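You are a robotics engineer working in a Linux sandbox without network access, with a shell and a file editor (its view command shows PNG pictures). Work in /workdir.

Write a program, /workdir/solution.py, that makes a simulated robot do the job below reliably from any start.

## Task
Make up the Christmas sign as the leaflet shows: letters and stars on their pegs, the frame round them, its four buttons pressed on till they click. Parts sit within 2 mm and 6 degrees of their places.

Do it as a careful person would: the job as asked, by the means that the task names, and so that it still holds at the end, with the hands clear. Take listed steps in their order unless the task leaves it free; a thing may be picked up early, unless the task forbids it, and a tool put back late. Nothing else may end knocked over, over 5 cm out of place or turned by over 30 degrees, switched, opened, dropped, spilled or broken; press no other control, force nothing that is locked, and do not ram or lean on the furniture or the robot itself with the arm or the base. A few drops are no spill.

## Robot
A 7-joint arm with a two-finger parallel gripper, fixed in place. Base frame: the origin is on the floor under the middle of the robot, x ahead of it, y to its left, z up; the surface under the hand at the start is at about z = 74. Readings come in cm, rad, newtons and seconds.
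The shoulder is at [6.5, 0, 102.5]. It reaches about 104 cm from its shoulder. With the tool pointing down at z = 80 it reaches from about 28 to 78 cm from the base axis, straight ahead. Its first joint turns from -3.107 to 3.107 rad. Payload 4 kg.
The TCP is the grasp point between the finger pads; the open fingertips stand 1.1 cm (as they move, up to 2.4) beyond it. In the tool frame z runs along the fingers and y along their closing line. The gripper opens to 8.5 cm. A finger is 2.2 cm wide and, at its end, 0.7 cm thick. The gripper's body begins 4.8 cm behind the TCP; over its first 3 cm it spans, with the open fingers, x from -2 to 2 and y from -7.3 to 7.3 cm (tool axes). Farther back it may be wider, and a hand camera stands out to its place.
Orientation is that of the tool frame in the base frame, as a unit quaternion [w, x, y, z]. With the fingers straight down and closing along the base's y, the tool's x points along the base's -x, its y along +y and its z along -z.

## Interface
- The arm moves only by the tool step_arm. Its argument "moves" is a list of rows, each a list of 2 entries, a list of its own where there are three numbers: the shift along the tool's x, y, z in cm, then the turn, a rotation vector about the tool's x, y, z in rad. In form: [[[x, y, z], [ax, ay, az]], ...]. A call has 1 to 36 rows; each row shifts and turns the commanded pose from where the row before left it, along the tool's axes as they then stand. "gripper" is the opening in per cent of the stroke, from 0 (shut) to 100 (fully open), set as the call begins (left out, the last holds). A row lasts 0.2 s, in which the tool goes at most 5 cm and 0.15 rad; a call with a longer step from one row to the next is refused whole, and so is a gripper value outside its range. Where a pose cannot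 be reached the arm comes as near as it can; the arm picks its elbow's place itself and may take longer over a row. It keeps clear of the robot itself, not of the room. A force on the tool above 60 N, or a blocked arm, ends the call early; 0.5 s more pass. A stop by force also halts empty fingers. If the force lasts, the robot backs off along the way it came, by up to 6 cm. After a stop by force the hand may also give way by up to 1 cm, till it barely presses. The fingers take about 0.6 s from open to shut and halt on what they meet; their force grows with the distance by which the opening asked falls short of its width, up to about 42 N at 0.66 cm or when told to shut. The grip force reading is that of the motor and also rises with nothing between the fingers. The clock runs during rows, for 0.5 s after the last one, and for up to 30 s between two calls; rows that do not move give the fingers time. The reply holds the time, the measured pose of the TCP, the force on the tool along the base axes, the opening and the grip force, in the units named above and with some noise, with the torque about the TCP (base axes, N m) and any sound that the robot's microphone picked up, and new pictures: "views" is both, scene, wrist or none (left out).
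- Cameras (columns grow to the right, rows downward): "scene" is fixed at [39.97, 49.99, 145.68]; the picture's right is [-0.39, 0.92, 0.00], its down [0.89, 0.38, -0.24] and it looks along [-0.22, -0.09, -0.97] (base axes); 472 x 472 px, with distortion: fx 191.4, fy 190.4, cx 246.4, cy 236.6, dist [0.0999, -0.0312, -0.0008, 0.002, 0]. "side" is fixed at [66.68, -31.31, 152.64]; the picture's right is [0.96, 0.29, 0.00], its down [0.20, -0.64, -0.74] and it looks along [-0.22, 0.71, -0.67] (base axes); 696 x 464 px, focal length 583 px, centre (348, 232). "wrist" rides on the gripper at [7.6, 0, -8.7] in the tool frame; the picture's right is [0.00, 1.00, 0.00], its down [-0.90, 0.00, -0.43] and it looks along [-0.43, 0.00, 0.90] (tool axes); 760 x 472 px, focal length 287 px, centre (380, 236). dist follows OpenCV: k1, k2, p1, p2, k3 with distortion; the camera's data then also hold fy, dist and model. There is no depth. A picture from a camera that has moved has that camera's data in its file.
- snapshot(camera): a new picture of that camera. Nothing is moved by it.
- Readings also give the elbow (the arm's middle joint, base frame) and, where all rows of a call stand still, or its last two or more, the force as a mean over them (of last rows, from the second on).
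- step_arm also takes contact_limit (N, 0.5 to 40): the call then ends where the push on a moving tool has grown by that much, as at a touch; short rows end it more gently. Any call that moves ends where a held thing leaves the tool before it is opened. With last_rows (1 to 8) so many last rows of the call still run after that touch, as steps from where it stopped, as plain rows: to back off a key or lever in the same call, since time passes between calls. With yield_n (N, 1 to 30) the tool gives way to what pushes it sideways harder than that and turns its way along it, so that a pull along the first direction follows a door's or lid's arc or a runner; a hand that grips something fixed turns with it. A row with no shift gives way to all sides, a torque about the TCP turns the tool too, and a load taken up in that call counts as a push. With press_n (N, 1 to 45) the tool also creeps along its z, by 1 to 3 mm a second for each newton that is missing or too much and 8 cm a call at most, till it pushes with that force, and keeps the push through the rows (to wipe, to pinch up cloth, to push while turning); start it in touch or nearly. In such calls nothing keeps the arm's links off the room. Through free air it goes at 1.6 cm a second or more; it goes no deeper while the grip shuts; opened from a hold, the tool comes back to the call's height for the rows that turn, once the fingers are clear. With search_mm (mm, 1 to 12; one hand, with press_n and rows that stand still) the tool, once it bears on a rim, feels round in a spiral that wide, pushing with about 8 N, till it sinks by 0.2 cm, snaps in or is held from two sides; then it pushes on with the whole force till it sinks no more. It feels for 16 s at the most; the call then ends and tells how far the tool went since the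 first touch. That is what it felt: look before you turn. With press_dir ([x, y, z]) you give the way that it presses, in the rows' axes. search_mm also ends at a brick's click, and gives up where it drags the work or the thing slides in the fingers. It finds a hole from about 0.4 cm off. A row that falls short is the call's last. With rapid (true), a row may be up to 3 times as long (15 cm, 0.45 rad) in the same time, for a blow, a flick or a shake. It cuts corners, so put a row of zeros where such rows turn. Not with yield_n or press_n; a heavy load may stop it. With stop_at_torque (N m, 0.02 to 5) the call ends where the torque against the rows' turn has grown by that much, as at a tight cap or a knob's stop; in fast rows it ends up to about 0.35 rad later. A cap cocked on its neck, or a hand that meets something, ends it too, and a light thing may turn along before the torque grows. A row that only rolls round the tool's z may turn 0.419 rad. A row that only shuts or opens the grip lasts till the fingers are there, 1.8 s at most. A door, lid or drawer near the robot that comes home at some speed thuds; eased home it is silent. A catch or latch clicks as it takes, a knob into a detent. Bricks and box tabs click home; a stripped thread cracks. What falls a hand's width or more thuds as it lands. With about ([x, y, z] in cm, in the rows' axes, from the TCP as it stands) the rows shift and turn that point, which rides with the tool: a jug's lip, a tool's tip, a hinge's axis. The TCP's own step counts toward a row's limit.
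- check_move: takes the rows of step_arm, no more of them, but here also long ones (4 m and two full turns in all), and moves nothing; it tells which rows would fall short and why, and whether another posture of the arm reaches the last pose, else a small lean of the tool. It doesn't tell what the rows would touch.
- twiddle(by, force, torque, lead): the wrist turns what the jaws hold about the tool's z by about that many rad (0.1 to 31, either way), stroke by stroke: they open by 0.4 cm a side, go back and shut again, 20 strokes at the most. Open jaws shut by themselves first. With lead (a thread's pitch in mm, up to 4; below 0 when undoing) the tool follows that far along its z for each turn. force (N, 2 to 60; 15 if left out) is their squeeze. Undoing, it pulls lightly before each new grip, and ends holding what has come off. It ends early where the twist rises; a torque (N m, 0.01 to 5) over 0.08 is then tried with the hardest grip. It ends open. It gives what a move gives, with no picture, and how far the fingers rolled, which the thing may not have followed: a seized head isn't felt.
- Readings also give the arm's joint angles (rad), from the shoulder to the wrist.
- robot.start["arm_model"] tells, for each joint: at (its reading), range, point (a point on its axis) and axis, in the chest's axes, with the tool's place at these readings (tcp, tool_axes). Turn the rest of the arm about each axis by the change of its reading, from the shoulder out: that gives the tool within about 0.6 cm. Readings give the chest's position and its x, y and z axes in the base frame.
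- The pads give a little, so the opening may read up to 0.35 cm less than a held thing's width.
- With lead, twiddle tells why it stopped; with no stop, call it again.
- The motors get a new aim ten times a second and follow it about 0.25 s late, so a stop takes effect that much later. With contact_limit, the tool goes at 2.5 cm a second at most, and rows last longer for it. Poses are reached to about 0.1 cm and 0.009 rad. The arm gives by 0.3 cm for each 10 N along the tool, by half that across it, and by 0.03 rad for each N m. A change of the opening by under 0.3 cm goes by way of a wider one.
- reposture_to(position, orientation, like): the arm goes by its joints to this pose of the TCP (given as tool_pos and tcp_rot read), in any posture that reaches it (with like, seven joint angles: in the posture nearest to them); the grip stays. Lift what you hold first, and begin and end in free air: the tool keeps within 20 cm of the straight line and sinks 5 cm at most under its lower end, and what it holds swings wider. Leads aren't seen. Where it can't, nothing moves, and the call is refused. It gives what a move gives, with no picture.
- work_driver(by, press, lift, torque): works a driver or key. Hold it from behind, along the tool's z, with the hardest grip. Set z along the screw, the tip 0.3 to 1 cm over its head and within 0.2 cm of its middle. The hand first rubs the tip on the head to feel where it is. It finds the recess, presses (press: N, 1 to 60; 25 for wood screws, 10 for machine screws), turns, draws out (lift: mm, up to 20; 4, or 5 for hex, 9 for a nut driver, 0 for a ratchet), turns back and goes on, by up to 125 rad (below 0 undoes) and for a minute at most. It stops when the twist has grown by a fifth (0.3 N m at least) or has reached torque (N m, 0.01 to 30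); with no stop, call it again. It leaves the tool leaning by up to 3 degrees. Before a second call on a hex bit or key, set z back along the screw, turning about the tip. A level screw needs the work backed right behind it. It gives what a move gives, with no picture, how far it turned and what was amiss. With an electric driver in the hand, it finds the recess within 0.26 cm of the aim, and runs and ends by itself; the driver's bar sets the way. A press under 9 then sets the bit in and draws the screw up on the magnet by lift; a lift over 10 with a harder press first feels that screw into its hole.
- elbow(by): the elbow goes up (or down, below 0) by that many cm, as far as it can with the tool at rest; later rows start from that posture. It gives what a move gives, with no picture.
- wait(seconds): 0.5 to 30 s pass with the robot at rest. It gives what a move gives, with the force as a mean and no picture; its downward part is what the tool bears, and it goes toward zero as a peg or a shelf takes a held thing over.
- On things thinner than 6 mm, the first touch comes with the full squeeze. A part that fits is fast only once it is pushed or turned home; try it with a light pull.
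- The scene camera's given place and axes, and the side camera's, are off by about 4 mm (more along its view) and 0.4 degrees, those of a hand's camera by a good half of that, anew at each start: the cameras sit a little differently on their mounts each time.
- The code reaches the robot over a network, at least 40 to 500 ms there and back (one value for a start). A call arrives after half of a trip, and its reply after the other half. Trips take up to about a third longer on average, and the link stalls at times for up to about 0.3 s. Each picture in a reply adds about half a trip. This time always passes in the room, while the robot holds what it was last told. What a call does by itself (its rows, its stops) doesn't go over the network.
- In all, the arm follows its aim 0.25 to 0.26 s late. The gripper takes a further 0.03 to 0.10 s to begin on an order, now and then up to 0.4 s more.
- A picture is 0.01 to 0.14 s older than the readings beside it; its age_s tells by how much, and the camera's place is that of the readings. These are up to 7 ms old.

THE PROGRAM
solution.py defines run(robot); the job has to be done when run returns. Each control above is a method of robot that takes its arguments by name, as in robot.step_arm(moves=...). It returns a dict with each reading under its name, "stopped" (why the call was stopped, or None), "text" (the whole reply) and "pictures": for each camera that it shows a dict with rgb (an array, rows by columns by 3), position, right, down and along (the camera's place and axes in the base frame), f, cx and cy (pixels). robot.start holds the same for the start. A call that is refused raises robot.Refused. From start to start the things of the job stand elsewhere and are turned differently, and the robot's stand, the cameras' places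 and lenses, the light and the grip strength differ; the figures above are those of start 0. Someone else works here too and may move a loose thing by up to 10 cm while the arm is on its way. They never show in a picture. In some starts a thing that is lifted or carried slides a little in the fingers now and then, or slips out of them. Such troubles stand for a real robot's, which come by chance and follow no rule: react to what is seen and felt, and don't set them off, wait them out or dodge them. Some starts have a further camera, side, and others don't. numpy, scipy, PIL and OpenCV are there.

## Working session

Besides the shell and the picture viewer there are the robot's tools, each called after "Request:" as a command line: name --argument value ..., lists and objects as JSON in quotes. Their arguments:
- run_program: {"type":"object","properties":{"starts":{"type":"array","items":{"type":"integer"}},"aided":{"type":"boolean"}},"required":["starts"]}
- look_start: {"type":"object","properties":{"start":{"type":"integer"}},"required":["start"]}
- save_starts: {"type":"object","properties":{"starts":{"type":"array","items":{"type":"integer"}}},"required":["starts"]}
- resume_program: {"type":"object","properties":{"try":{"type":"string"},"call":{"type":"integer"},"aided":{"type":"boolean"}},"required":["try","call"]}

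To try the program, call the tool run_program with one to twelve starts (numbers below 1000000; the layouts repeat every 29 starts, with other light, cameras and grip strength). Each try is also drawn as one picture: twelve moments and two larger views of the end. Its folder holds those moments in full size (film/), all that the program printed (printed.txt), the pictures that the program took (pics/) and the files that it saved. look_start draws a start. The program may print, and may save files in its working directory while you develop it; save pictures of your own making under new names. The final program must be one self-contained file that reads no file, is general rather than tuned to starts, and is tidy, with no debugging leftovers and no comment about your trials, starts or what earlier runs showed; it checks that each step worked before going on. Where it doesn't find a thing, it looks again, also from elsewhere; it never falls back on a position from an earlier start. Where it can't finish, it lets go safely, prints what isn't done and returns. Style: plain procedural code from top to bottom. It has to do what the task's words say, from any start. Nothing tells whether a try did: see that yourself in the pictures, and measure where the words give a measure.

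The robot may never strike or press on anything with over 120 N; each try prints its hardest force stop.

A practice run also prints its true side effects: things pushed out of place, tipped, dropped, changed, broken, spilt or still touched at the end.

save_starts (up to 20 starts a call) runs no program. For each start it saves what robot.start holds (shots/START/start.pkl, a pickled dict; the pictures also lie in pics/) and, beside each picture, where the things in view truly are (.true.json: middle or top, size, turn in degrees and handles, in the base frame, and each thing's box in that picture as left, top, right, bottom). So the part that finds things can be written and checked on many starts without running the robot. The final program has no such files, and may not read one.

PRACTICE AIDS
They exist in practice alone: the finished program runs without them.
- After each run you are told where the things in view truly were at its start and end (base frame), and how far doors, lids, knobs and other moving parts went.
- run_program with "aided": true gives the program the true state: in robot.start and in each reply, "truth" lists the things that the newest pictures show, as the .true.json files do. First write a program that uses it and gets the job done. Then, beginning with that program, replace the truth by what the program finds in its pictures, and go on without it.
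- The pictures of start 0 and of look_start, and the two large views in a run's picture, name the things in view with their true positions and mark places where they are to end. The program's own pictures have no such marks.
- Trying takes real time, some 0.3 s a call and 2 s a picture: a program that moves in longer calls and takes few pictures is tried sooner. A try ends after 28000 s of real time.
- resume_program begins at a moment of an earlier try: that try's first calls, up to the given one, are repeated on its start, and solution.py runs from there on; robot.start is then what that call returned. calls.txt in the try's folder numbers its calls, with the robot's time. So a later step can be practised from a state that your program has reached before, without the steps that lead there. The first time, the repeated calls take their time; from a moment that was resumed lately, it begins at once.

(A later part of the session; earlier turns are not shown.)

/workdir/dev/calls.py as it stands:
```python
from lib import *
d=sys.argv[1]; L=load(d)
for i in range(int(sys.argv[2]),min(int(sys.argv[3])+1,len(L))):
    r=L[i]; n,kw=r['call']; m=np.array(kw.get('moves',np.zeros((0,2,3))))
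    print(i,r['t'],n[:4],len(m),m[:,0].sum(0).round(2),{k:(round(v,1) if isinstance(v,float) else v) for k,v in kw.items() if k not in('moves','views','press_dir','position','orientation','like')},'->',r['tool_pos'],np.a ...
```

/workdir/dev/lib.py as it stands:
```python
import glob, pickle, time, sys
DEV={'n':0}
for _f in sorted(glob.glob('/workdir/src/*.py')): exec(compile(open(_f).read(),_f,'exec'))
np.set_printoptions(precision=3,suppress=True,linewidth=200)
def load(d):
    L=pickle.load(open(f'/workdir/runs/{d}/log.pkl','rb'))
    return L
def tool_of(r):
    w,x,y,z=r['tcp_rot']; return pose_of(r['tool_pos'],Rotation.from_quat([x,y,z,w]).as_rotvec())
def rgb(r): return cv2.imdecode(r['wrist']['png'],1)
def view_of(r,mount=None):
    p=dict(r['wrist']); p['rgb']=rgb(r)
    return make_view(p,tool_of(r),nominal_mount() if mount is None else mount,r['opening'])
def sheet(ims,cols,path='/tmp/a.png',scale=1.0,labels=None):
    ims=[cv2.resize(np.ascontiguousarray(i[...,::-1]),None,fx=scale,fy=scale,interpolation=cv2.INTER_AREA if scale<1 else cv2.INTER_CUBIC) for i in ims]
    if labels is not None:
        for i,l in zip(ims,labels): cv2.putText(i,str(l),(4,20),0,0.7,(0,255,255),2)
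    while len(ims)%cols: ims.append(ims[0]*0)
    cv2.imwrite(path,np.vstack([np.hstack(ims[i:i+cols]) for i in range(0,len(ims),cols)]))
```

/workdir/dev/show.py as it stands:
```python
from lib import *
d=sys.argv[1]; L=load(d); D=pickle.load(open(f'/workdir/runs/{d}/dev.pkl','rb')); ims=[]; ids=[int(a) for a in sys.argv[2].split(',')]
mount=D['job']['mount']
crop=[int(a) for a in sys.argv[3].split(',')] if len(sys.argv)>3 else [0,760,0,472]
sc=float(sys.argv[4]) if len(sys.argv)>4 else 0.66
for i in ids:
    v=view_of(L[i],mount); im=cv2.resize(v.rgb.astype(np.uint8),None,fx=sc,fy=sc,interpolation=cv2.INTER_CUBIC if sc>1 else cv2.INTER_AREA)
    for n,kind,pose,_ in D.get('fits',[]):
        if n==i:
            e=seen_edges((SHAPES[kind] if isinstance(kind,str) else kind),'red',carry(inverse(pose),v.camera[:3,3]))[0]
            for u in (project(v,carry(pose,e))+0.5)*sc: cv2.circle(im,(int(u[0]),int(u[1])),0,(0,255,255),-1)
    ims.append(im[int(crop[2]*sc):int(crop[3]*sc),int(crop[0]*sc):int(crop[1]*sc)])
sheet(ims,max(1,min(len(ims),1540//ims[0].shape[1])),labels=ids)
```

Request:
run_program --starts '[21,22,23,25,26,27,28,24]'

```text
start 21: the program ran to its end; ended at 988 s after 295 calls; force stops 0; side effects: none; picture: runs/014_start21/film.png
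truly, at the start (base frame, cm): gingham peg board middle [50.4, 45.6, 75.9], turned -51.0 degrees; thick red h middle [61.7, 22.4, 74.6], turned -35.0 degrees; thick red o middle [28.8, 71.0, 74.6], turned 134.0 degrees; thick green h middle [32.4, 61.4, 74.6], turned 134.0 degrees; thick green o middle [52.0, 14.3, 74.6], turned 129.0 degrees; thick white h middle [18.2, 48.4, 74.6], turned -157.0 degrees; thick white o middle [66.9, 27.3, 74.6], turned -38.0 degrees; thick star middle [36.0, 74.6, 74.6], turned -38.0 degrees; thick star middle [72.6, 32.8, 74.6], turned 147.0 degrees; long frame strip middle [36.9, 29.4, 74.6], turned -45.0 degrees; short frame strip middle [39.8, 61.4, 74.6], turned 46.0 degrees; long frame strip middle [37.4, 36.2, 74.6], turned -49.0 degrees; short frame strip middle [62.0, 31.3, 74.6], turned 45.0 degrees; corner button middle [36.0, 65.9, 74.7], turned -77.0 degrees; corner button middle [51.3, 22.9, 74.7], turned -95.0 degrees; corner button middle [25.2, 64.9, 74.7], turned 46.0 degrees
truly, at the end (base frame, cm): gingham peg board middle [50.7, 46.0, 75.9], turned -51.0 degrees; thick red h middle [48.1, 54.9, 76.4], turned 129.0 degrees; thick red o middle [51.3, 51.0, 76.4], turned 129.0 degrees; thick green h middle [55.7, 45.6, 76.4], turned 129.0 degrees; thick green o middle [58.8, 41.7, 76.4], turned -51.0 degrees; thick white h middle [46.3, 45.7, 76.4], turned -51.0 degrees; thick white o middle [49.5, 41.8, 76.4], turned 129.0 degrees; thick star middle [53.3, 37.2, 76.4], turned 21.0 degrees; thick star middle [42.4, 50.3, 76.4], turned 169.0 degrees; long frame strip middle [57.4, 51.5, 76.4], turned 129.0 degrees; short frame strip middle [39.9, 61.3, 74.6], turned 46.0 degrees; long frame strip middle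 [41.6, 39.3, 74.6], turned -51.0 degrees; short frame strip middle [62.0, 31.3, 74.6], turned 45.0 degrees; corner button middle [35.7, 66.3, 74.7], turned -78.0 degrees; corner button middle [51.3, 22.9, 74.7], turned -95.0 degrees; corner button middle [25.2, 64.9, 74.7], turned 46.0 degrees
Not done: brown long strip, brown short strip, brown short strip, red button, red button, red button, red button
real 1358 cpu 208

start 22: the program ran to its end; ended at 943 s after 333 calls; force stops 0; side effects: none; picture: runs/014_start22/film.png
truly, at the start (base frame, cm): gingham peg board middle [48.4, 36.3, 75.9], turned 141.0 degrees; thick red h middle [64.6, 14.9, 74.6], turned -140.0 degrees; thick red o middle [15.8, 41.9, 74.6], turned 49.0 degrees; thick green h middle [34.0, 63.0, 74.6], turned -149.0 degrees; thick green o middle [55.9, 1.8, 74.6], turned -136.0 degrees; thick white h middle [29.1, 50.1, 74.6], turned -57.0 degrees; thick white o middle [69.5, 23.4, 74.6], turned -141.0 degrees; thick star middle [41.4, 68.3, 74.6], turned 176.0 degrees; thick star middle [79.1, 29.2, 74.6], turned -152.0 degrees; long frame strip middle [33.8, 22.5, 74.6], turned -47.0 degrees; short frame strip middle [36.9, 50.7, 74.6], turned 45.0 degrees; long frame strip middle [35.8, 27.3, 74.6], turned -45.0 degrees; short frame strip middle [61.7, 24.0, 74.6], turned 45.0 degrees; corner button middle [24.2, 40.4, 74.7], turned 119.0 degrees; corner button middle [51.4, 11.0, 74.7], turned -30.0 degrees; corner button middle [24.4, 61.0, 74.7], turned -80.0 degrees
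truly, at the end (base frame, cm): gingham peg board middle [48.3, 36.6, 75.9], turned 140.0 degrees; thick red h middle [52.6, 28.4, 76.4], turned 140.0 degrees; thick red o middle [48.7, 31.6, 76.4], turned -40.0 degrees; thick green h middle [43.3, 36.0, 76.4], turned 140.0 degrees; thick green o middle [39.5, 39.2, 76.4], turned 140.0 degrees; thick white h middle [52.5, 37.7, 76.4], turned 140.0 degrees; thick white o middle [48.7, 40.9, 76.4], turned 140.0 degrees; thick star middle [57.5, 33.9, 76.4], turned -75.0 degrees; thick star middle [44.0, 44.7, 76.4], turned -148.0 degrees; long frame strip middle [53.8, 43.2, 76.4], turned 140.0 degrees; short frame strip middle [58.4, 28.3, 76.4], turned 51.0 degrees; long frame strip middle [42.8, 29.9, 76.4], turned -40.0 degrees; short frame strip middle [38.2, 44.9, 76.4], turned 51.0 degrees; corner button middle [63.9, 34.9, 77.8], turned 124.0 degrees; corner button middle [43.7, 51.5, 77.8], turned 2.0 degrees; corner button middle [52.9, 21.6, 77.8], turned -80.0 degrees
The sign is made up.
real 1484 cpu 202

start 23: the program ran to its end; ended at 969 s after 306 calls; force stops 0; side effects: none; picture: runs/014_start23/film.png
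truly, at the start (base frame, cm): gingham peg board middle [46.6, 40.4, 75.9], turned -43.0 degrees; thick red h middle [61.9, 19.2, 74.6], turned -110.0 degrees; thick red o middle [6.6, 49.7, 74.6], turned 36.0 degrees; thick green h middle [28.8, 59.3, 74.6], turned 21.0 degrees; thick green o middle [55.0, 10.4, 74.6], turned 34.0 degrees; thick white h middle [19.8, 55.3, 74.6], turned -96.0 degrees; thick white o middle [66.7, 25.7, 74.6], turned 168.0 degrees; thick star middle [37.0, 61.3, 74.6], turned -129.0 degrees; thick star middle [76.0, 36.2, 74.6], turned 94.0 degrees; long frame strip middle [33.0, 26.7, 74.6], turned -43.0 degrees; short frame strip middle [20.5, 45.1, 74.6], turned 37.0 degrees; long frame strip middle [38.6, 29.0, 74.6], turned -43.0 degrees; short frame strip middle [60.9, 30.1, 74.6], turned 48.0 degrees; corner button middle [28.5, 67.8, 74.7], turned 116.0 degrees; corner button middle [45.2, 12.4, 74.7], turned 62.0 degrees; corner button middle [49.1, 55.9, 74.7], turned 172.0 degrees
truly, at the end (base frame, cm): gingham peg board middle [46.6, 40.7, 75.9], turned -43.0 degrees; thick red h middle [42.9, 49.1, 76.4], turned -43.0 degrees; thick red o middle [46.5, 45.7, 76.4], turned 136.0 degrees; thick green h middle [51.6, 40.9, 76.4], turned -43.0 degrees; thick green o middle [55.2, 37.5, 76.4], turned 137.0 degrees; thick white h middle [42.3, 39.8, 76.4], turned -43.0 degrees; thick white o middle [45.9, 36.3, 76.4], turned 136.0 degrees; thick star middle [37.8, 43.8, 76.4], turned 173.0 degrees; thick star middle [50.2, 32.0, 76.4], turned 101.0 degrees; long frame strip middle [52.5, 46.9, 76.4], turned 137.0 degrees; short frame strip middle [20.5, 45.0, 74.6], turned 37.0 degrees; long frame strip middle [39.8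, 31.7, 74.6], turned -42.0 degrees; short frame strip middle [60.9, 30.1, 74.6], turned 48.0 degrees; corner button middle [28.5, 67.8, 74.7], turned 116.0 degrees; corner button middle [45.2, 12.4, 74.7], turned 62.0 degrees; corner button middle [49.1, 55.9, 74.7], turned 172.0 degrees
Not done: brown long strip, brown short strip, brown short strip, red button, red button, red button, red button
real 1533 cpu 231

start 25: the program ran to its end; ended at 1278 s after 427 calls; force stops 0; side effects: none; picture: runs/014_start25/film.png
truly, at the start (base frame, cm): gingham peg board middle [47.0, 33.9, 75.9], turned -46.0 degrees; thick red h middle [59.6, 10.0, 74.6], turned -98.0 degrees; thick red o middle [10.5, 43.2, 74.6], turned -30.0 degrees; thick green h middle [31.3, 52.9, 74.6], turned 130.0 degrees; thick green o middle [49.7, 6.9, 74.6], turned -26.0 degrees; thick white h middle [25.7, 59.7, 74.6], turned -8.0 degrees; thick white o middle [63.1, 18.0, 74.6], turned -128.0 degrees; thick star middle [40.3, 64.4, 74.6], turned 17.0 degrees; thick star middle [71.7, 17.0, 74.6], turned -35.0 degrees; long frame strip middle [30.0, 19.8, 74.6], turned -46.0 degrees; short frame strip middle [34.2, 46.4, 74.6], turned 39.0 degrees; long frame strip middle [37.0, 22.4, 74.6], turned -36.0 degrees; short frame strip middle [58.5, 20.7, 74.6], turned 45.0 degrees; corner button middle [19.7, 46.5, 74.7], turned 92.0 degrees; corner button middle [42.5, 8.9, 74.7], turned 43.0 degrees; corner button middle [14.3, 38.4, 74.7], turned -21.0 degrees
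truly, at the end (base frame, cm): gingham peg board middle [47.5, 33.8, 75.9], turned -47.0 degrees; thick red h middle [44.4, 42.4, 76.4], turned 133.0 degrees; thick red o middle [47.8, 38.7, 76.4], turned 133.0 degrees; thick green h middle [52.6, 33.6, 76.4], turned -47.0 degrees; thick green o middle [55.9, 30.0, 76.4], turned 133.0 degrees; thick white h middle [43.2, 33.1, 76.4], turned -47.0 degrees; thick white o middle [46.6, 29.5, 76.4], turned 133.0 degrees; thick star middle [50.7, 25.2, 76.4], turned 24.0 degrees; thick star middle [39.1, 37.8, 76.4], turned -44.0 degrees; long frame strip middle [41.2, 27.9, 76.4], turned -47.0 degrees; short frame strip middle [38.6, 43.4, 76.4], turned 43.0 degrees; long frame strip middle [53.8, 39.7, 76.4], turned -47.0 degrees; short frame strip middle [56.5, 24.2, 76.4], turned 43.0 degrees; corner button middle [50.2, 18.3, 77.8], turned 153.0 degrees; corner button middle [44.9, 49.2, 77.8], turned -13.0 degrees; corner button middle [62.8, 30.0, 77.8], turned 92.0 degrees
The sign is made up.
real 1931 cpu 274

start 26: the program ran to its end; ended at 800 s after 315 calls; force stops 0; side effects: none; picture: runs/014_start26/film.png
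truly, at the start (base frame, cm): gingham peg board middle [46.6, 43.4, 75.9], turned 136.0 degrees; thick red h middle [57.8, 17.7, 74.6], turned -19.0 degrees; thick red o middle [16.2, 43.0, 74.6], turned -157.0 degrees; thick green h middle [33.8, 66.6, 74.6], turned -144.0 degrees; thick green o middle [54.7, 7.1, 74.6], turned -154.0 degrees; thick white h middle [23.3, 68.6, 74.6], turned 167.0 degrees; thick white o middle [67.4, 29.8, 74.6], turned 163.0 degrees; thick star middle [28.9, 59.9, 74.6], turned -177.0 degrees; thick star middle [77.5, 37.3, 74.6], turned 45.0 degrees; long frame strip middle [34.9, 23.8, 74.6], turned -45.0 degrees; short frame strip middle [34.1, 55.8, 74.6], turned 47.0 degrees; long frame strip middle [35.5, 29.3, 74.6], turned -43.0 degrees; short frame strip middle [56.5, 28.0, 74.6], turned 46.0 degrees; corner button middle [24.2, 44.3, 74.7], turned 125.0 degrees; corner button middle [72.0, 24.3, 74.7], turned -44.0 degrees; corner button middle [34.5, 36.8, 74.7], turned -2.0 degrees
truly, at the end (base frame, cm): gingham peg board middle [46.7, 43.5, 75.9], turned 137.0 degrees; thick red h middle [50.3, 35.0, 76.4], turned 137.0 degrees; thick red o middle [46.7, 38.5, 76.4], turned 136.0 degrees; thick green h middle [41.7, 43.3, 76.4], turned -44.0 degrees; thick green o middle [38.0, 46.7, 76.4], turned 136.0 degrees; thick white h middle [50.9, 44.4, 76.4], turned 137.0 degrees; thick white o middle [47.3, 47.8, 76.4], turned -43.0 degrees; thick star middle [55.3, 40.0, 76.4], turned 136.0 degrees; thick star middle [42.6, 52.2, 76.4], turned 65.0 degrees; long frame strip middle [40.7, 37.2, 76.4], turned 136.0 degrees; short frame strip middle [35.6, 54.8, 74.6], turned 47.0 degrees; long frame strip middle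 [52.6, 49.8, 76.4], turned 137.0 degrees; short frame strip middle [56.2, 34.5, 76.4], turned 47.0 degrees; corner button middle [24.2, 44.3, 74.7], turned 125.0 degrees; corner button middle [72.0, 24.3, 74.7], turned -44.0 degrees; corner button middle [34.5, 36.8, 74.7], turned -2.0 degrees
Not done: brown short strip, red button, red button, red button, red button
real 1280 cpu 160

start 27: the program ran to its end; ended at 1235 s after 343 calls; force stops 0; side effects: none; picture: runs/014_start27/film.png
truly, at the start (base frame, cm): gingham peg board middle [46.4, 50.7, 75.9], turned -44.0 degrees; thick red h middle [58.7, 25.5, 74.6], turned -39.0 degrees; thick red o middle [12.6, 58.1, 74.6], turned -62.0 degrees; thick green h middle [26.9, 66.7, 74.6], turned -23.0 degrees; thick green o middle [45.3, 22.0, 74.6], turned -55.0 degrees; thick white h middle [22.1, 52.0, 74.6], turned -41.0 degrees; thick white o middle [65.9, 29.7, 74.6], turned -174.0 degrees; thick star middle [37.8, 77.3, 74.6], turned -31.0 degrees; thick star middle [77.5, 37.9, 74.6], turned 7.0 degrees; long frame strip middle [31.7, 35.4, 74.6], turned -47.0 degrees; short frame strip middle [33.9, 63.6, 74.6], turned -135.0 degrees; long frame strip middle [34.9, 38.9, 74.6], turned -42.0 degrees; short frame strip middle [56.2, 34.2, 74.6], turned 52.0 degrees; corner button middle [34.6, 70.4, 74.7], turned 108.0 degrees; corner button middle [31.6, 28.8, 74.7], turned -134.0 degrees; corner button middle [17.6, 62.6, 74.7], turned 52.0 degrees
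truly, at the end (base frame, cm): gingham peg board middle [45.6, 51.7, 75.9], turned -43.0 degrees; thick red h middle [41.9, 60.2, 76.4], turned 136.0 degrees; thick red o middle [45.5, 56.8, 76.4], turned -43.0 degrees; thick green h middle [50.6, 51.9, 76.4], turned -43.0 degrees; thick green o middle [54.2, 48.5, 76.4], turned 137.0 degrees; thick white h middle [41.4, 50.8, 76.4], turned -43.0 degrees; thick white o middle [44.9, 47.4, 76.4], turned -43.0 degrees; thick star middle [37.0, 55.0, 76.4], turned -115.0 degrees; thick star middle [49.4, 43.4, 76.4], turned 15.0 degrees; long frame strip middle [51.6, 58.0, 76.4], turned 137.0 degrees; short frame strip middle [36.1, 60.7, 76.4], turned -133.0 degrees; long frame strip middle [39.7, 45.4, 76.4], turned 137.0 degrees; short frame strip middle [51.7, 42.6, 77.6], turned 49.0 degrees; corner button middle [34.6, 70.4, 74.7], turned 108.0 degrees; corner button middle [31.6, 28.8, 74.7], turned -134.0 degrees; corner button middle [17.6, 62.6, 74.7], turned 52.0 degrees
Not done: brown short strip, red button, red button, red button, red button
real 1765 cpu 321

start 28: the program ran to its end; ended at 871 s after 293 calls; force stops 0; side effects: none; picture: runs/014_start28/film.png
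truly, at the start (base frame, cm): gingham peg board middle [45.0, 38.1, 75.9], turned -44.0 degrees; thick red h middle [57.2, 17.9, 74.6], turned -39.0 degrees; thick red o middle [24.6, 54.3, 74.6], turned -163.0 degrees; thick green h middle [31.3, 60.9, 74.6], turned -48.0 degrees; thick green o middle [51.6, 13.2, 74.6], turned -26.0 degrees; thick white h middle [15.2, 45.8, 74.6], turned 135.0 degrees; thick white o middle [67.0, 23.2, 74.6], turned 165.0 degrees; thick star middle [34.7, 71.1, 74.6], turned 110.0 degrees; thick star middle [72.7, 31.2, 74.6], turned 147.0 degrees; long frame strip middle [31.8, 26.9, 74.6], turned -45.0 degrees; short frame strip middle [35.6, 54.2, 74.6], turned -127.0 degrees; long frame strip middle [35.2, 30.3, 74.6], turned -45.0 degrees; short frame strip middle [58.2, 26.9, 74.6], turned 47.0 degrees; corner button middle [23.5, 30.2, 74.7], turned 132.0 degrees; corner button middle [35.6, 17.9, 74.7], turned -179.0 degrees; corner button middle [30.1, 66.9, 74.7], turned -27.0 degrees
truly, at the end (base frame, cm): gingham peg board middle [45.1, 38.0, 75.9], turned -44.0 degrees; thick red h middle [41.4, 46.5, 76.4], turned 136.0 degrees; thick red o middle [45.0, 43.0, 76.4], turned -44.0 degrees; thick green h middle [50.1, 38.2, 76.4], turned 136.0 degrees; thick green o middle [53.7, 34.8, 76.4], turned 136.0 degrees; thick white h middle [40.8, 37.1, 76.4], turned 136.0 degrees; thick white o middle [44.4, 33.7, 76.4], turned 136.0 degrees; thick star middle [48.7, 29.4, 76.4], turned 100.0 degrees; thick star middle [36.3, 41.2, 76.4], turned 172.0 degrees; long frame strip middle [51.1, 44.2, 76.4], turned -44.0 degrees; short frame strip middle [35.6, 47.1, 76.4], turned -134.0 degrees; long frame strip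 middle [39.2, 31.8, 76.4], turned -44.0 degrees; short frame strip middle [54.6, 29.0, 76.4], turned 46.0 degrees; corner button middle [29.7, 40.8, 77.8], turned 95.0 degrees; corner button middle [48.6, 22.7, 77.8], turned -146.0 degrees; corner button middle [41.6, 53.3, 77.8], turned -131.0 degrees
The sign is made up.
real 1343 cpu 163

start 24: the program ran to its end; ended at 2715 s after 716 calls; force stops 0; side effects: none; picture: runs/014_start24/film.png
truly, at the start (base frame, cm): gingham peg board middle [48.9, 32.9, 75.9], turned -92.0 degrees; thick red h middle [46.6, 3.6, 74.6], turned 44.0 degrees; thick red o middle [51.5, 62.3, 74.6], turned 133.0 degrees; thick green h middle [40.1, 58.1, 74.6], turned -114.0 degrees; thick green o middle [36.7, 1.9, 74.6], turned -142.0 degrees; thick white h middle [58.8, 67.8, 74.6], turned 172.0 degrees; thick white o middle [74.1, 3.5, 74.6], turned -48.0 degrees; thick star middle [70.5, 62.8, 74.6], turned 10.0 degrees; thick star middle [56.0, 1.2, 74.6], turned -120.0 degrees; long frame strip middle [31.7, 35.6, 74.6], turned -91.0 degrees; short frame strip middle [50.5, 50.4, 74.6], turned -4.0 degrees; long frame strip middle [36.3, 31.5, 74.6], turned -90.0 degrees; short frame strip middle [50.7, 14.2, 74.6], turned 5.0 degrees; corner button middle [27.9, 27.3, 74.7], turned 16.0 degrees; corner button middle [56.4, 7.7, 74.7], turned -72.0 degrees; corner button middle [40.9, 64.0, 74.7], turned -58.0 degrees
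truly, at the end (base frame, cm): gingham peg board middle [49.0, 32.7, 75.9], turned -91.0 degrees; thick red h middle [52.8, 41.1, 76.4], turned 89.0 degrees; thick red o middle [52.6, 36.1, 76.4], turned 89.0 degrees; thick green h middle [52.5, 29.1, 76.4], turned -92.0 degrees; thick green o middle [52.3, 24.1, 76.4], turned -92.0 degrees; thick white h middle [45.4, 35.3, 76.4], turned 89.0 degrees; thick white o middle [45.3, 30.3, 76.4], turned 89.0 degrees; thick star middle [45.3, 24.1, 76.4], turned -91.0 degrees; thick star middle [45.8, 41.5, 76.4], turned -91.0 degrees; long frame strip middle [57.6, 32.5, 76.4], turned -91.0 degrees; short frame strip middle [48.6, 19.6, 76.4], turned -1.0 degrees; long frame strip middle [40.3, 32.9, 76.4], turned -91.0 degrees; short frame strip middle [49.3, 45.8, 76.4], turned -2.0 degrees; corner button middle [57.2, 19.4, 77.8], turned -31.0 degrees; corner button middle [40.7, 46.0, 77.8], turned 11.0 degrees; corner button middle [40.0, 19.8, 77.8], turned -107.0 degrees
The sign is made up.
real 3786 cpu 680
```

```bash
cd /workdir; for r in 21 23 26 27; do dev/log.sh 014_start$r | grep -v ' way \| cost [0-3]\.\|slipped out' | cut -c1-105 | uniq | head -48; done
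```

```text
== 014_start21
SLIP 49 H [-19.8  -2.6   5.2]
   found 54 False [35.74 59.79 74.89] 0.43 0.94
   in hand 74 0.55 [ 0.26 -0.01  0.13] [-0.    -0.014 -0.002] | free 0.96 [ 0.1  -0.01  0.35] [-0.    -0.
   pregrasp 120 0.67 [0.064 0.001]
SLIP 126 star [-22.6   6.5   5.7]
   found 131 False [36.78 64.18 73.82] 0.05 0.79
SLIP 152 long strip [ 2.6 -6.2  7.4]
   found 157 1.8 [46.51 38.98 75.69] 0.1 0.8
   put down 163 4.4 [30.4 70.9 77.1] [ 1.75  0.4  -0.9 ]
   found 172 False [31.08 68.56 74.01] 0.0 0.98
SLIP 192 long strip [ -0.4 -11.6   7.5]
   found 197 False [41.51 39.33 74.01] 0.0 0.98
brown long strip t 673.4 cost 11.5 grip [-6.5  0.   2.7] [ 3.14 -0.    0.  ] [ 1.7  0.4  0.6  1.8  0.2  0
   stop 202 stopped in row 4: the force on the tool changed by as much as was asked; the commanded pos Fa
brown long strip: a finger met something beside the part
brown long strip t 694.4 cost 11.6 grip [-8.   0.   2.7] [ 3.14 -0.    0.  ] [ 0.8  0.8  0.2  1.6 -0.2  0
   stop 206 stopped in row 5: the force on the tool changed by as much as was asked; the commanded pos Fa
brown long strip: a finger met something beside the part
brown long strip t 706.2 cost 12.1 grip [-5.1  0.   2.7] [ 3.14 -0.    0.  ] [ 0.8  0.8  0.2  1.6 -0.2  0
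   stop 210 stopped in row 5: the force on the tool changed by as much as was asked; the commanded pos Fa
brown long strip: a finger met something beside the part
brown long strip t 718.0 cost 12.2 grip [4.4 0.  2.7] [ 0. -0.  0.] [ 0.9  0.8  0.2  1.6 -0.2  0.8 -1.4]
   stop 215 stopped in row 4: the force on the tool changed by as much as was asked; the commanded pos Fa
brown long strip: a finger met something beside the part
brown long strip t 736.1 cost 11.9 grip [6.5 0.  2.7] [ 0. -0.  0.] [ 0.6  0.9 -0.5  1.5  0.5  0.9  0.9]
   stop 220 stopped in row 4: the force on the tool changed by as much as was asked; the commanded pos Fa
brown long strip: a finger met something beside the part
brown long strip t 749.1 cost 12.0 grip [8.  0.  2.7] [ 0. -0.  0.] [ 0.6  0.9 -0.5  1.5  0.5  0.9  0.9]
   stop 224 stopped in row 4: the force on the tool changed by as much as was asked; the commanded pos Fa
brown long strip: a finger met something beside the part
brown long strip t 760.6 cost 12.2 grip [-3.7 -0.   2.9] [3.14 0.48 0.  ] [ 0.7  0.9 -0.5  1.4  0.5  1.  
   stop 229 stopped in row 5: the force on the tool changed by as much as was asked; the commanded pos Fa
brown long strip: a finger met something beside the part
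brown long strip t 778.6 cost 14.0 grip [-6.5  0.   2.7] [ 3.14 -0.    0.  ] [ 1.4  1.   0.7  1.5 -0.1  1
   stop 235 stopped in row 4: the force on the tool changed by as much as was asked; the commanded pos Fa
brown long strip: a finger met something beside the part
brown long strip t 794.1 cost 14.3 grip [3.  0.  2.9] [0.   0.36 0.  ] [ 0.7  0.8  0.1  1.6 -0.   0.8 -1.
   stop 239 stopped in row 5: the force on the tool changed by as much as was asked; the commanded pos Fa
brown long strip: a finger met something beside the part
brown long strip t 811.2 cost 14.1 grip [-8.   0.   2.7] [ 3.14 -0.    0.  ] [ 0.2  1.1 -1.   1.5  0.6  0
   stop 247 stopped in row 5: the force on the tool changed by as much as was asked; the commanded pos Fa
brown long strip: a finger met something beside the part
brown long strip t 836.1 cost 14.6 grip [-5.1  0.   2.7] [ 3.14 -0.    0.  ] [ 1.1  0.9  0.8  1.6 -0.7  1
   stop 253 stopped in row 4: the force on the tool changed by as much as was asked; the commanded pos Fa
brown long strip: a finger met something beside the part
brown long strip t 851.8 cost 14.9 grip [6.5 0.  2.7] [ 0. -0.  0.] [ 1.   0.8  0.4  1.5 -0.4  0.9 -1.3]
   stop 257 stopped in row 5: the force on the tool changed by as much as was asked; the commanded pos Fa
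== 014_start23
   resync 21 0.65 0.007
   poke 43 [-0.04  0.03  0.13] [ 0.1 -0.5  3.3] [0.   0.02 0.  ]
red O: the part missed its pegs
   in hand 56 0.61 [ 0.01 -0.01 -0.1 ] [ 0.    -0.023  0.001] | free 0.97 [ 0.01 -0.01 -0.19] [-0.   -0.0
SLIP 85 H [-17.9  -4.4   5.5]
   found 90 False [30.64 49.55 74.6 ] 0.32 0.94
   in hand 113 0.47 [ 0.28 -0.02  0.11] [ 0.    -0.014 -0.01 ] | free 0.78 [0.07 0.01 0.39] [ 0.002 -0.01
   poke 118 [-0.05 -0.07  0.22] [-0.9 -0.3  4.7] [ 0.03 -0.03  0.01]
white O: the part missed its pegs
   pregrasp 141 0.54 [0.045 0.   ]
   stop 149 stopped in row 1: the held thing left the tool; the commanded pose is now the measured one Fa
   found 152 False [76.3  36.23 74.01] 0.0 0.86
   pregrasp 154 0.63 [0.032 0.   ]
SLIP 172 long strip [ -0.6 -19.3   7.4]
   found 176 False [33.3  26.86 74.01] 0.0 1.0
   in hand 182 0.35 [-0.03  0.03  0.02] [ 0.     0.003 -0.003] | free 0.35 [-0.04  0.03  0.03] [ 0.001  0
   put down 182 0.2 [27.6 58.8 76.9] [ 0.42 -0.3   0.  ]
   found 189 False [19.63 55.27 74.01] 0.0 0.99
SLIP 211 long strip [  1.  -11.3   7.5]
   found 216 False [39.77 31.7  74.01] 0.0 0.98
brown long strip t 683.9 cost 13.6 grip [5.7 0.  2.9] [ 0.  -0.3  0. ] [ 0.2  0.2 -0.1  1.9 -0.5  0.9  1.
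   stop 219 stopped in row 3: the force on the tool changed by as much as was asked; the commanded pos Fa
brown long strip: a finger met something beside the part
brown long strip t 705.2 cost 13.7 grip [7.1 0.  2.9] [ 0.  -0.3  0. ] [1.1 0.7 0.  1.7 0.4 0.8 1.1]
   stop 223 stopped in row 3: the force on the tool changed by as much as was asked; the commanded pos Fa
brown long strip: a finger met something beside the part
brown long strip t 716.4 cost 13.7 grip [8.6 0.  2.9] [ 0.  -0.3  0. ] [1.1 0.7 0.  1.7 0.4 0.8 1. ]
   stop 228 stopped in row 3: the force on the tool changed by as much as was asked; the commanded pos Fa
brown long strip: a finger met something beside the part
brown long strip t 728.9 cost 13.8 grip [4.3 0.  2.9] [ 0.  -0.3  0. ] [1.1 0.7 0.  1.7 0.4 0.8 1. ]
   stop 232 stopped in row 3: the force on the tool changed by as much as was asked; the commanded pos Fa
brown long strip: a finger met something beside the part
brown long strip t 739.9 cost 14.4 grip [-5.8  0.   2.7] [ 3.14 -0.    0.  ] [1.  0.7 0.  1.7 0.4 0.8 1.1
   stop 237 stopped in row 3: the force on the tool changed by as much as was asked; the commanded pos Fa
brown long strip: a finger met something beside the part
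brown long strip t 757.6 cost 14.4 grip [-4.4  0.   2.7] [ 3.14 -0.    0.  ] [ 1.   0.7  0.6  1.8 -0.6  0
   stop 243 stopped in row 4: the force on the tool changed by as much as was asked; the commanded pos Fa
brown long strip: a finger met something beside the part
brown long strip t 771.4 cost 14.6 grip [-8.   0.   2.7] [ 3.14 -0.    0.  ] [ 0.9  0.7  0.3  1.8 -0.3  0
   stop 247 stopped in row 3: the force on the tool changed by as much as was asked; the commanded pos Fa
brown long strip: a finger met something beside the part
brown long strip t 782.7 cost 15.5 grip [3.  0.  2.9] [0.   0.36 0.  ] [ 0.8  0.7  0.3  1.7 -0.3  0.8 -1.
   stop 252 stopped in row 3: the force on the tool changed by as much as was asked; the commanded pos Fa
brown long strip: a finger met something beside the part
brown long strip t 800.3 cost 16.1 grip [5.7 0.  2.9] [ 0.  -0.3  0. ] [ 0.1  0.9 -0.9  1.7  0.4  0.8  1.
   stop 257 stopped in row 2: the force on the tool changed by as much as was asked; the commanded pos Fa
brown long strip: a finger met something beside the part
== 014_start26
SLIP 23 H [-23.4   9.3   5.6]
   found 29 False [56.25 20.8  74.04] 0.0 1.0
   in hand 38 0.24 [-0.2   0.05 -0.03] [0.    0.001 0.025] | free 1.0 [ 0.1   0.01 -0.88] [-0.013  0.157 
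SLIP 50 O [21.6 21.3  3.9]
   found 55 False [16.24 42.97 74.04] 0.0 0.99
   pregrasp 56 0.0 [0. 0.]
red O: the part isn't where it was
   found 59 False [12.38 47.13 74.04] 0.0 0.99
   in hand 92 0.77 [-0.33 -0.01  0.12] [-0.     0.014 -0.   ] | free 0.93 [-0.2  -0.    0.28] [ 0.002  0.
   pregrasp 100 0.37 [0.038 0.002]
white H: the part isn't where it was
   found 103 False [23.27 68.6  74.04] 0.0 1.0
   pregrasp 105 0.64 [0.033 0.002]
yellow star t 437.9 cost 5.7 grip [0.1 0.  2.7] [0.31 0.36 0.  ] [ 0.7  1.   0.1  1.  -0.1  1.1 -0.2]
   verify 159 0.84 [-0.02  0.04 -0.25] [-0.012 -0.007 -0.005]
   far end at last 2.08 [-0.4 -2.1  2.2] 0.07 -1.8
SLIP 198 short strip [16.2 -0.6  6.7]
   found 203 False [35.58 54.83 74.04] 0.0 0.9
   far end at last 2.55 [-0.1 -1.1  1.9] 0.0 0.7
brown short strip t 618.2 cost 10.6 grip [0.  0.  2.7] [ 0. -0.  0.] [ 0.7  0.9  0.3  1.2 -0.3  1.1  0.4]
   stop 229 stopped in row 5: the force on the tool changed by as much as was asked; the commanded pos Fa
brown short strip: a finger met something beside the part
brown short strip t 628.1 cost 10.8 grip [1.4 0.  2.9] [ 0.  -0.3  0. ] [ 1.2  1.   0.3  1.1 -0.3  1.1 -0
   stop 233 stopped in row 5: the force on the tool changed by as much as was asked; the commanded pos Fa
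brown short strip: a finger met something beside the part
brown short strip t 636.7 cost 11.0 grip [4.2 0.  2.7] [ 0. -0.  0.] [ 1.1  1.3  0.2  0.3 -0.3  1.8 -0.2]
   stop 237 stopped in row 4: the force on the tool changed by as much as was asked; the commanded pos Fa
brown short strip: a finger met something beside the part
brown short strip t 645.1 cost 12.6 grip [0.  0.  2.7] [ 0. -0.  0.] [ 1.2  1.1  0.3  0.9 -0.2  1.2 -0.1]
   stop 241 stopped in row 5: the force on the tool changed by as much as was asked; the commanded pos Fa
brown short strip: a finger met something beside the part
brown short strip t 653.3 cost 13.0 grip [4.2 0.  2.7] [ 0. -0.  0.] [ 1.2  1.   0.2  1.1 -0.2  1.1 -0.1]
   stop 247 stopped in row 4: the force on the tool changed by as much as was asked; the commanded pos Fa
brown short strip: a finger met something beside the part
brown short strip t 664.0 cost 13.3 grip [1.4 0.  2.9] [ 0.  -0.3  0. ] [ 1.1  1.1  0.2  0.9 -0.2  1.2 -0
   stop 253 stopped in row 5: the force on the tool changed by as much as was asked; the commanded pos Fa
brown short strip: a finger met something beside the part
brown short strip t 674.8 cost 14.8 grip [2.8 0.  2.7] [ 0. -0.  0.] [ 1.1  1.3  0.2  0.3 -0.2  1.8 -0.2]
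   stop 257 stopped in row 5: the force on the tool changed by as much as was asked; the commanded pos Fa
brown short strip: a finger met something beside the part
brown short strip t 683.3 cost 15.1 grip [0.  0.  2.7] [ 0. -0.  0.] [ 1.2  1.   0.2  1.  -0.2  1.1 -0.1]
   stop 261 stopped in row 4: the force on the tool changed by as much as was asked; the commanded pos Fa
brown short strip: a finger met something beside the part
brown short strip t 691.4 cost 15.8 grip [1.4 0.  2.9] [ 0.  -0.3  0. ] [ 1.2  1.   0.2  1.1 -0.2  1.1 -0
   stop 265 stopped in row 6: the force on the tool changed by as much as was asked; the commanded pos Fa
brown short strip: a finger met something beside the part
brown short strip t 700.1 cost 16.0 grip [4.2 0.  2.7] [ 0. -0.  0.] [ 1.1  1.3  0.1  0.3 -0.2  1.8 -0.2]
== 014_start27
   in hand 26 0.17 [-0.39 -0.04 -0.02] [-0.     0.     0.002] | free 0.9 [ 0.13  0.01 -1.35] [-0.003 -0.2
SLIP 62 O [ 19.7 -21.7   4. ]
   found 67 False [45.39 22.11 73.99] 0.0 0.97
   in hand 75 0.64 [0.32 0.01 0.12] [ 0.    -0.008  0.001] | free 0.96 [0.17 0.   0.36] [0.    0.003 0.00
   in hand 87 0.51 [ 0.05 -0.01 -0.01] [-0.     0.001 -0.   ] | free 0.51 [ 0.04 -0.01 -0.02] [-0.002  0.
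   in hand 100 0.62 [-0.28 -0.02  0.13] [-0.002  0.018  0.002] | free 0.62 [-0.1  -0.01  0.37] [-0.     0
   insert True [-0.01  0.07  0.65] [-2.1 -2.9 11. ] [-0.17 -0.09 -0.08] 4.9
white O: the part didn't go down on its pegs
   stop 109 stopped in row 5: the force on the tool changed by as much as was asked; the commanded pos Fa
   insert False [-0.    0.01  0.76] [-0.4 -0.7  0.8] [0.02 0.01 0.03] 4.9
white O: the part didn't go down on its pegs
   poke 113 [0.03 0.06 0.13] [-0.7 -0.6  3. ] [-0.07 -0.03 -0.04]
   stop 114 stopped in row 6: the force on the tool changed by as much as was asked; the commanded pos Fa
   insert False [0.02 0.08 0.78] [-1.5 -3.7 13.1] [ 0.01  0.01 -0.02] 4.9
white O: the part didn't go down on its pegs
   resync 117 0.17 0.021
   stop 122 stopped in row 4: the force on the tool changed by as much as was asked; the commanded pos Fa
   insert False [ 0.01 -0.01  0.82] [ 0.4 -0.5  0.9] [0.   0.02 0.02] 4.9
white O: the part didn't go down on its pegs
   poke 126 [0.01 0.01 0.23] [-0.4 -1.1  3.6] [-0.07 -0.05 -0.04]
   stop 127 stopped in row 4: the force on the tool changed by as much as was asked; the commanded pos Fa
   insert False [0.03 0.03 0.85] [ 0.1 -0.7  0.6] [-0.03 -0.04 -0.02] 4.9
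white O: the part didn't go down on its pegs
   insert True [ 0.06 -0.02  0.23] [-1.  -0.6  5. ] [-0.08  0.    0.01] 4.9
   pregrasp 136 0.54 [0.039 0.003]
   verify 146 0.86 [-0.11 -0.13 -0.29] [-0.042  0.019 -0.004]
   pregrasp 147 0.68 [0.112 0.002]
SLIP 165 long strip [-0.2 -8.5  7.4]
   found 169 False [39.99 45.72 76.85] 0.13 0.85
SLIP 207 short strip [11.4 -2.5  6.9]
   found 212 1.8 [52.23 42.21 76.73] 0.37 0.74
   pregrasp 213 0.25 [0.093 0.052]
   resync 217 0.53 0.009
brown short strip: the fingers didn't close on the part
   found 221 1.8 [52.08 42.24 76.3 ] 0.43 0.51
   found 226 1.8 [51.97 42.35 76.05] 0.18 0.51
   found 242 1.8 [51.99 42.34 76.11] 0.17 0.51
   found 247 1.8 [51.75 42.54 76.42] 0.34 0.56
   ledge [-0.07  0.03  0.32] [-1.6  2.1  2. ] -0.1
   wiggle 268
   far end at last 1.9 [0.2 2.9 2.2] 0.12 1.9
   found 275 1.8 [50.64 41.42 77.38] 0.03 0.52
   found 279 False [51.66 42.67 76.99] 0.01 0.54
brown short strip: no such part is in sight and within reach
   found 310 1.8 [51.69 42.52 76.09] 0.18 0.5
   found 323 1.8 [51.75 42.52 76.17] 0.14 0.51
   found 328 False [51.66 42.63 76.98] 0.01 0.54
```

```bash
cd /workdir && for r in 22 25 28 24; do dev/log.sh 014_start$r | grep -v ' way \| cost [0-3]\.\|slipped out\|stop \|resync\|far end at\|pregrasp' | cut -c1-95 | sed 's/ grip .*//' | uniq | head -60; done; grep -c wiggle runs/014_*/dbg.txt | tr '\n' ' '; grep -h 'far end at last' runs/014_*/dbg.txt | awk '{print $(NF-1)"/"$NF}' | tr '\n' ' '
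```

```text
== 014_start22
red H: the part isn't where it was
   found 20 False [65.48 17.79 74.01] 0.0 1.0
   in hand 61 0.73 [-0.22 -0.    0.13] [0.    0.013 0.001] | free 0.96 [-0.11 -0.    0.26] [ 0.
   in hand 75 0.42 [0.04 0.01 0.01] [0.    0.003 0.01 ] | free 0.42 [ 0.02 -0.01  0.03] [-0.019
   found 103 False [55.31 32.68 75.81] 0.0 0.75
yellow star t 343.0 cost 5.0
yellow star t 368.2 cost 5.8
yellow star: the part isn't where it was
   found 119 False [78.97 29.38 74.01] 0.0 0.65
yellow star t 382.3 cost 7.2
   in hand 126 0.35 [-0.05 -0.01 -0.01] [0.001 0.002 0.008] | free 0.81 [-0.21 -0.06 -0.16] [-0
SLIP 157 long strip [ 2.8 20.1  5.8]
   found 161 False [33.48 22.49 74.01] 0.0 0.9
   far end 0.89 2.1
SLIP 203 short strip [-18.2   1.3   6.9]
   found 208 False [61.7  23.97 74.01] 0.0 0.95
   in hand 233 0.48 [ 0.01 -0.01 -0.01] [-0.     0.    -0.002] | free 0.49 [ 0.01 -0.09 -0.17] 
SLIP 244 button [-12.5  14.    5.5]
   found 249 1.5 [49.94 14.96 74.01] 0.0 0.88
   in hand 255 0.53 [ 0.01  0.03 -0.  ] [ 0.    -0.     0.012] | free 0.82 [-0.08 -0.04 -0.2 ] 
SLIP 269 button [ 6.5 -1.2  5.4]
   found 275 False [44.2  41.63 75.81] 0.0 0.92
red button t 755.1 cost 4.5
red button: the part lies otherwise than it seemed
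red button t 781.5 cost 15.0
red button: the part lies otherwise than it seemed
red button t 800.2 cost 4.4
   click '' [ 1.2 -0.6  5.6]
   verify 299 0.68 [-0.02  0.1  -1.11] [-0.033 -0.006 -0.   ]
red button: the part lies otherwise than it seemed
   put down 309 0.8 [26.5 50.  76.5] [0.06 0.9  0.  ]
SLIP 310 button [18.6  1.6  6.6]
   found 316 False [27.09 49.01 74.01] 0.0 0.75
The sign is made up.
== 014_start25
SLIP 27 H [3.7 2.5 5.4]
   found 33 False [50.74 32.9  76.43] 0.21 0.92
   found 44 False [45.89 38.02 76.39] 0.22 0.91
   found 55 False [44.33 41.43 76.67] 0.4 0.92
SLIP 79 O [-26.2 -11.3   5.4]
   found 85 False [19.65 47.04 74.7 ] 0.39 0.88
   in hand 119 0.53 [ 0.3  -0.01  0.14] [-0.    -0.015 -0.002] | free 0.92 [ 0.12 -0.01  0.38] 
SLIP 132 H [-11.5   0.2   5.3]
   found 138 False [39.43 42.28 76.46] 0.39 0.94
   in hand 158 0.41 [ 0.04 -0.   -0.03] [-0.001 -0.001  0.005] | free 0.41 [ 0.   -0.   -0.09] 
yellow star: the part isn't where it was
   found 180 False [33.4  67.02 73.97] 0.0 0.57
   found 184 False [33.41 67.01 73.97] 0.0 0.77
   in hand 191 0.72 [ 0.2   0.16 -0.02] [-0.001  0.002  0.104] | free 0.75 [ 0.13  0.14 -0.11] 
SLIP 206 long strip [  1.  -15.2   5.7]
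   found 210 False [36.94 22.49 73.97] 0.0 1.0
SLIP 231 long strip [ -0.8 -16.2   7.3]
   found 236 False [35.42 23.19 73.97] 0.0 1.0
SLIP 279 short strip [16.6 -0.8  7. ]
   found 285 False [57.93 21.59 73.97] 0.0 0.99
brown short strip t 822.5 cost 6.6
   ledge [0.05 0.   0.27] [-1.2 -1.   3. ] 0.3
   wiggle 302
red button: the part lies otherwise than it seemed
SLIP 314 button [-26.4  -4.9   5.4]
   found 319 1.5 [24.11 47.94 73.97] 0.0 0.97
SLIP 340 button [-10.2  -0.7   5.6]
   found 345 False [40.9  40.68 75.77] 0.0 0.89
red button: the part lies otherwise than it seemed
red button t 1020.2 cost 10.9
red button: the part lies otherwise than it seemed
red button t 1034.0 cost 5.5
   in hand 356 0.7 [-0.02 -0.02  0.02] [ 0. -0. -0.] | free 1.0 [0.21 0.2  0.44] [-0.035  0.02 
SLIP 369 button [ 21.1 -18.8   5.6]
   found 374 False [53.18  8.41 73.97] 0.0 1.0
   put down 392 0.8 [20.3 52.4 76.4] [0.28 0.9  0.  ]
SLIP 393 button [-26.5  -7.4   5.7]
   found 398 1.6 [25.82 48.26 73.97] 0.0 0.98
   put down 404 0.8 [20.2 52.4 76.4] [0.28 0.9  0.  ]
   found 412 False [21.67 52.74 73.97] 0.0 1.0
The sign is made up.
== 014_start28
SLIP 23 H [5.  1.9 5.4]
   found 28 False [49.64 36.21 75.83] 0.0 0.93
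SLIP 128 star [-24.5  16.    5.4]
   found 133 False [38.6  65.74 74.03] 0.0 0.72
brown long strip: the part isn't where it was
   found 152 False [38.09 22.74 74.03] 0.0 0.98
SLIP 210 short strip [17.2  1.   6.6]
   found 215 False [58.16 26.83 74.03] 0.0 1.0
The sign is made up.
== 014_start24
SLIP 38 H [29.3 -1.4  5.5]
   found 43 False [46.57  3.66 74.05] 0.0 0.95
   in hand 49 0.45 [ 0.05  0.01 -0.04] [-0.001  0.009  0.004] | free 0.84 [-0.05  0.   -0.2 ] [
SLIP 172 short strip [-2.3  3.   6.9]
   found 177 False [51.96 35.38 77.07] 0.03 0.74
SLIP 223 button [16.6 10.6  5.3]
   found 229 False [59.16 16.55 74.05] 0.0 1.0
   put down 250 0.2 [65.2  2.4 76.8] [-0.03 -0.   -0.  ]
   found 254 1.5 [65.12  6.16 74.05] 0.0 0.89
   found 267 1.5 [55.47 41.23 75.85] 0.0 0.59
   found 273 1.6 [55.67 41.23 75.85] 0.0 0.53
   found 286 1.5 [55.56 41.53 76.17] 0.25 0.6
red button t 930.8 cost 15.0
red button: the fingers didn't close on the part
   found 295 1.6 [56.01 41.51 76.44] 0.29 0.54
   found 300 1.5 [56.   41.26 75.85] 0.0 0.6
red button t 996.3 cost 15.2
red button: a finger met something beside the part
red button t 1019.8 cost 17.7
red button: the part isn't where it was
   found 310 1.6 [56.17 41.06 76.43] 0.29 0.54
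   found 317 1.5 [56.01 41.25 75.85] 0.0 0.55
   found 321 1.6 [56.13 41.17 75.85] 0.0 0.57
   found 335 1.5 [56.03 41.26 75.85] 0.0 0.58
   put down 362 0.2 [34.  42.7 76.8] [ 1.01 -0.   -0.  ]
   found 369 False [33.93 42.7  74.05] 0.0 1.0
   put down 390 0.2 [34.  42.7 76.8] [ 1.16 -0.   -0.  ]
   found 397 False [33.94 42.61 74.05] 0.0 1.0
   put down 418 0.2 [34.1 42.8 76.8] [ 1.17 -0.   -0.  ]
   found 425 False [34.07 42.71 74.05] 0.0 1.0
   put down 446 0.2 [34.  42.7 76.8] [ 1.02 -0.   -0.  ]
   found 453 False [33.93 42.69 74.05] 0.0 1.0
   heard 462 thud
   found 464 False [42.19 24.71 74.93] 0.13 0.75
red button t 1762.0 cost 12.4
red button: the part lies otherwise than it seemed
red button t 1789.1 cost 7.0
   put down 488 0.3 [56.1  7.2 78.1] [ 1.07  0.64 -0.  ]
   found 495 1.6 [56.09  6.25 74.05] 0.0 0.96
red button: the part lies otherwise than it seemed
   put down 517 1.0 [31.6 43.1 76.5] [-0.18  0.9   0.  ]
   found 524 False [33.11 42.86 74.05] 0.0 0.98
   put down 543 0.8 [58.6  7.4 76.8] [-0.11 -0.5   0.  ]
   found 550 1.6 [57.03  7.93 74.05] 0.0 0.88
red button t 2090.1 cost 7.5
   unwind 552 True [-0.506, 1.012, -1.007, 2.302, -0.791, -0.955, 1.082] [ 1.500e-01  5.071e+01
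   put down 561 0.8 [58.6  7.4 76.8] [-0.11 -0.5   0.  ]
   found 568 False [58.24  7.37 74.05] 0.0 1.0
   found 607 1.5 [56.02 40.87 76.14] 0.22 0.65
red button t 2354.0 cost 17.5
red button: the fingers didn't close on the part
   found 617 1.5 [56.2  41.47 76.17] 0.24 0.62
red button t 2392.2 cost 13.7
red button: the part lies otherwise than it seemed
red button t 2417.7 cost 15.8
red button: the part lies otherwise than it seemed
red button t 2426.0 cost 9.8
   poke 634 [0.1  0.03 0.42] [-0.2 -0.1  8. ] [0.05 0.02 0.  ]
red button: the part missed its pegs
runs/014_start21/dbg.txt:0 runs/014_start22/dbg.txt:0 runs/014_start23/dbg.txt:0 runs/014_start24/dbg.txt:0 runs/014_start25/dbg.txt:1 runs/014_start26/dbg.txt:0 runs/014_start27/dbg.txt:1 runs/014_start28/dbg.txt:0 0.1/-1.6 0.05/-1.3 0.05/-1.0 -0.0/2.0 -0.07/0.3 0.06/-0.2 0.1/-3.1 0.17/-1.6 0.02/1.2 0.05/2.0 0.06/-0.3 0.05/-1.7 0.04/1.3 0.27/-0.0 0.11/2.2 0.03/-2.1 0.07/-1.8 0.0/0.7 0.09/-1.5 0.1/-1.4 0.34/3.1 0.12/1.9 0.08/-0.3 0.01/0.9 -0.0/0.5 -0.0/0.9 
```

```bash
cd /workdir && python3 dev/show.py 014_start27 67,69,75,95,100,106 270,490,150,370 1.15; grep -A9 'O t ' runs/014_start27/dbg.txt | grep ' t \|grip \|in hand' | cut -c1-120; python3 dev/calls.py 014_start27 95 105 | cut -c1-140
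```

```text
red O t 170.4 cost 0.3 grip [0.  0.  2.4] [ 0. -0.  0.] [ 0.7  1.2 -0.6  0.7  0.3  1.3  1.4]
   grip 4.91 5.0 32.7 [-0.  -0.4  1.6] [0.162 0.008]
   in hand 39 0.77 [-0.17 -0.01  0.13] [-0.     0.011  0.001] | free 0.98 [-0.05 -0.01  0.29] [-0.001  0.008  0.003]
green O t 224.0 cost 0.8 grip [ 0.2 -0.   2.5] [3.14 0.12 0.  ] [ 0.8  1.1 -0.2  0.7  0.2  1.3  1.5]
   grip 4.93 5.0 32.9 [ 0.1 -0.2  0.2] [0.093 0.004]
green O t 255.7 cost 0.8 grip [ 0.2 -0.   2.5] [3.14 0.12 0.  ] [-0.2  0.6 -0.7  1.9  0.3  0.7  0.8]
   grip 4.89 5.0 33.0 [0.  0.1 0.1] [0.142 0.008]
   in hand 75 0.64 [0.32 0.01 0.12] [ 0.    -0.008  0.001] | free 0.96 [0.17 0.   0.36] [0.    0.003 0.002]
white O t 321.5 cost 1.5 grip [0.  0.  2.4] [ 0. -0.  0.] [ 0.8  1.  -0.4  1.1  0.4  1.1  1.2]
   grip 4.9 5.0 32.5 [ 0.1 -0.1  0. ] [0.07  0.004]
   in hand 100 0.62 [-0.28 -0.02  0.13] [-0.002  0.018  0.002] | free 0.62 [-0.1  -0.01  0.37] [-0.     0.01   0.003]
95 330.0 step 4 [-0.1   0.06  1.62] {'contact_limit': 8} -> [65.93, 29.74, 78.17] [ 0.126 -0.002  0.002] F [0.8, 0.1, 0.4] 5.72   
96 332.1 step 7 [-0.02  0.03  1.83] {'contact_limit': 6} -> [65.92, 29.63, 76.32] [ 0.126 -0.002  0.002] F [0.7, 0.4, 0.0] 5.72   
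97 333.6 step 3 [0. 0. 0.] {'gripper': 0.0} -> [65.93, 29.64, 76.34] [ 0.118 -0.002  0.002] F [-0.3, 0.0, 0.8] 4.9   
98 334.9 step 3 [ 0.   0.  -2.5] {} -> [65.95, 29.63, 78.79] [ 0.116 -0.002  0.002] F [-0.5, -0.1, -0.7] 4.9   
99 343.0 step 36 [  6.05 -21.52  -2.95] {} -> [46.85, 46.11, 81.86] [ 2.23   0.001 -0.002] F [-0.2, 0.0, 0.3] 4.9   
100 345.1 step 7 [ 1.84 -0.69  1.8 ] {} -> [45.17, 46.96, 79.98] [ 2.403  0.001 -0.002] F [-0.8, -0.2, -0.1] 4.9   PIC
101 347.5 step 3 [0.34 0.06 0.7 ] {'contact_limit': 8} -> [45.0, 47.3, 79.31] [2.401 0.02  0.004] F [-0.1, 0.6, -0.1] 4.9   
102 348.8 step 3 [-0.02 -0.07  0.03] {'contact_limit': 8} -> [45.0, 47.22, 79.3] [2.403 0.018 0.005] F [0.6, 0.3, -1.1] 4.9   
103 350.1 step 3 [ 0.03 -0.01  0.64] {} -> [44.88, 47.22, 78.7] [2.401 0.018 0.005] F [0.4, -0.4, 2.3] 4.9   
104 351.8 step 5 [-0.06  0.08  0.69] {'contact_limit': 10} -> [44.95, 47.31, 78.66] [2.402 0.015 0.001] F [-2.3, -3.4, 11.4] 4.9   
105 353.1 step 3 [ 0.04 -0.01 -2.4 ] {} -> [45.0, 47.35, 80.3] [2.402 0.02  0.003] F [-0.3, 0.0, 1.1] 4.9   Traceback (most recent call last):
  File "/workdir/dev/show.py", line 7, in <module>
    v=view_of(L[i],mount); im=cv2.resize(v.rgb.astype(np.uint8),None,fx=sc,fy=sc,interpolation=cv2.INTER_CUBIC if sc>1 else cv2.INTER_AREA)
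  File "/workdir/dev/lib.py", line 12, in view_of
    p=dict(r['wrist']); p['rgb']=rgb(r)
           ~^^^^^^^^^
KeyError: 'wrist'
```

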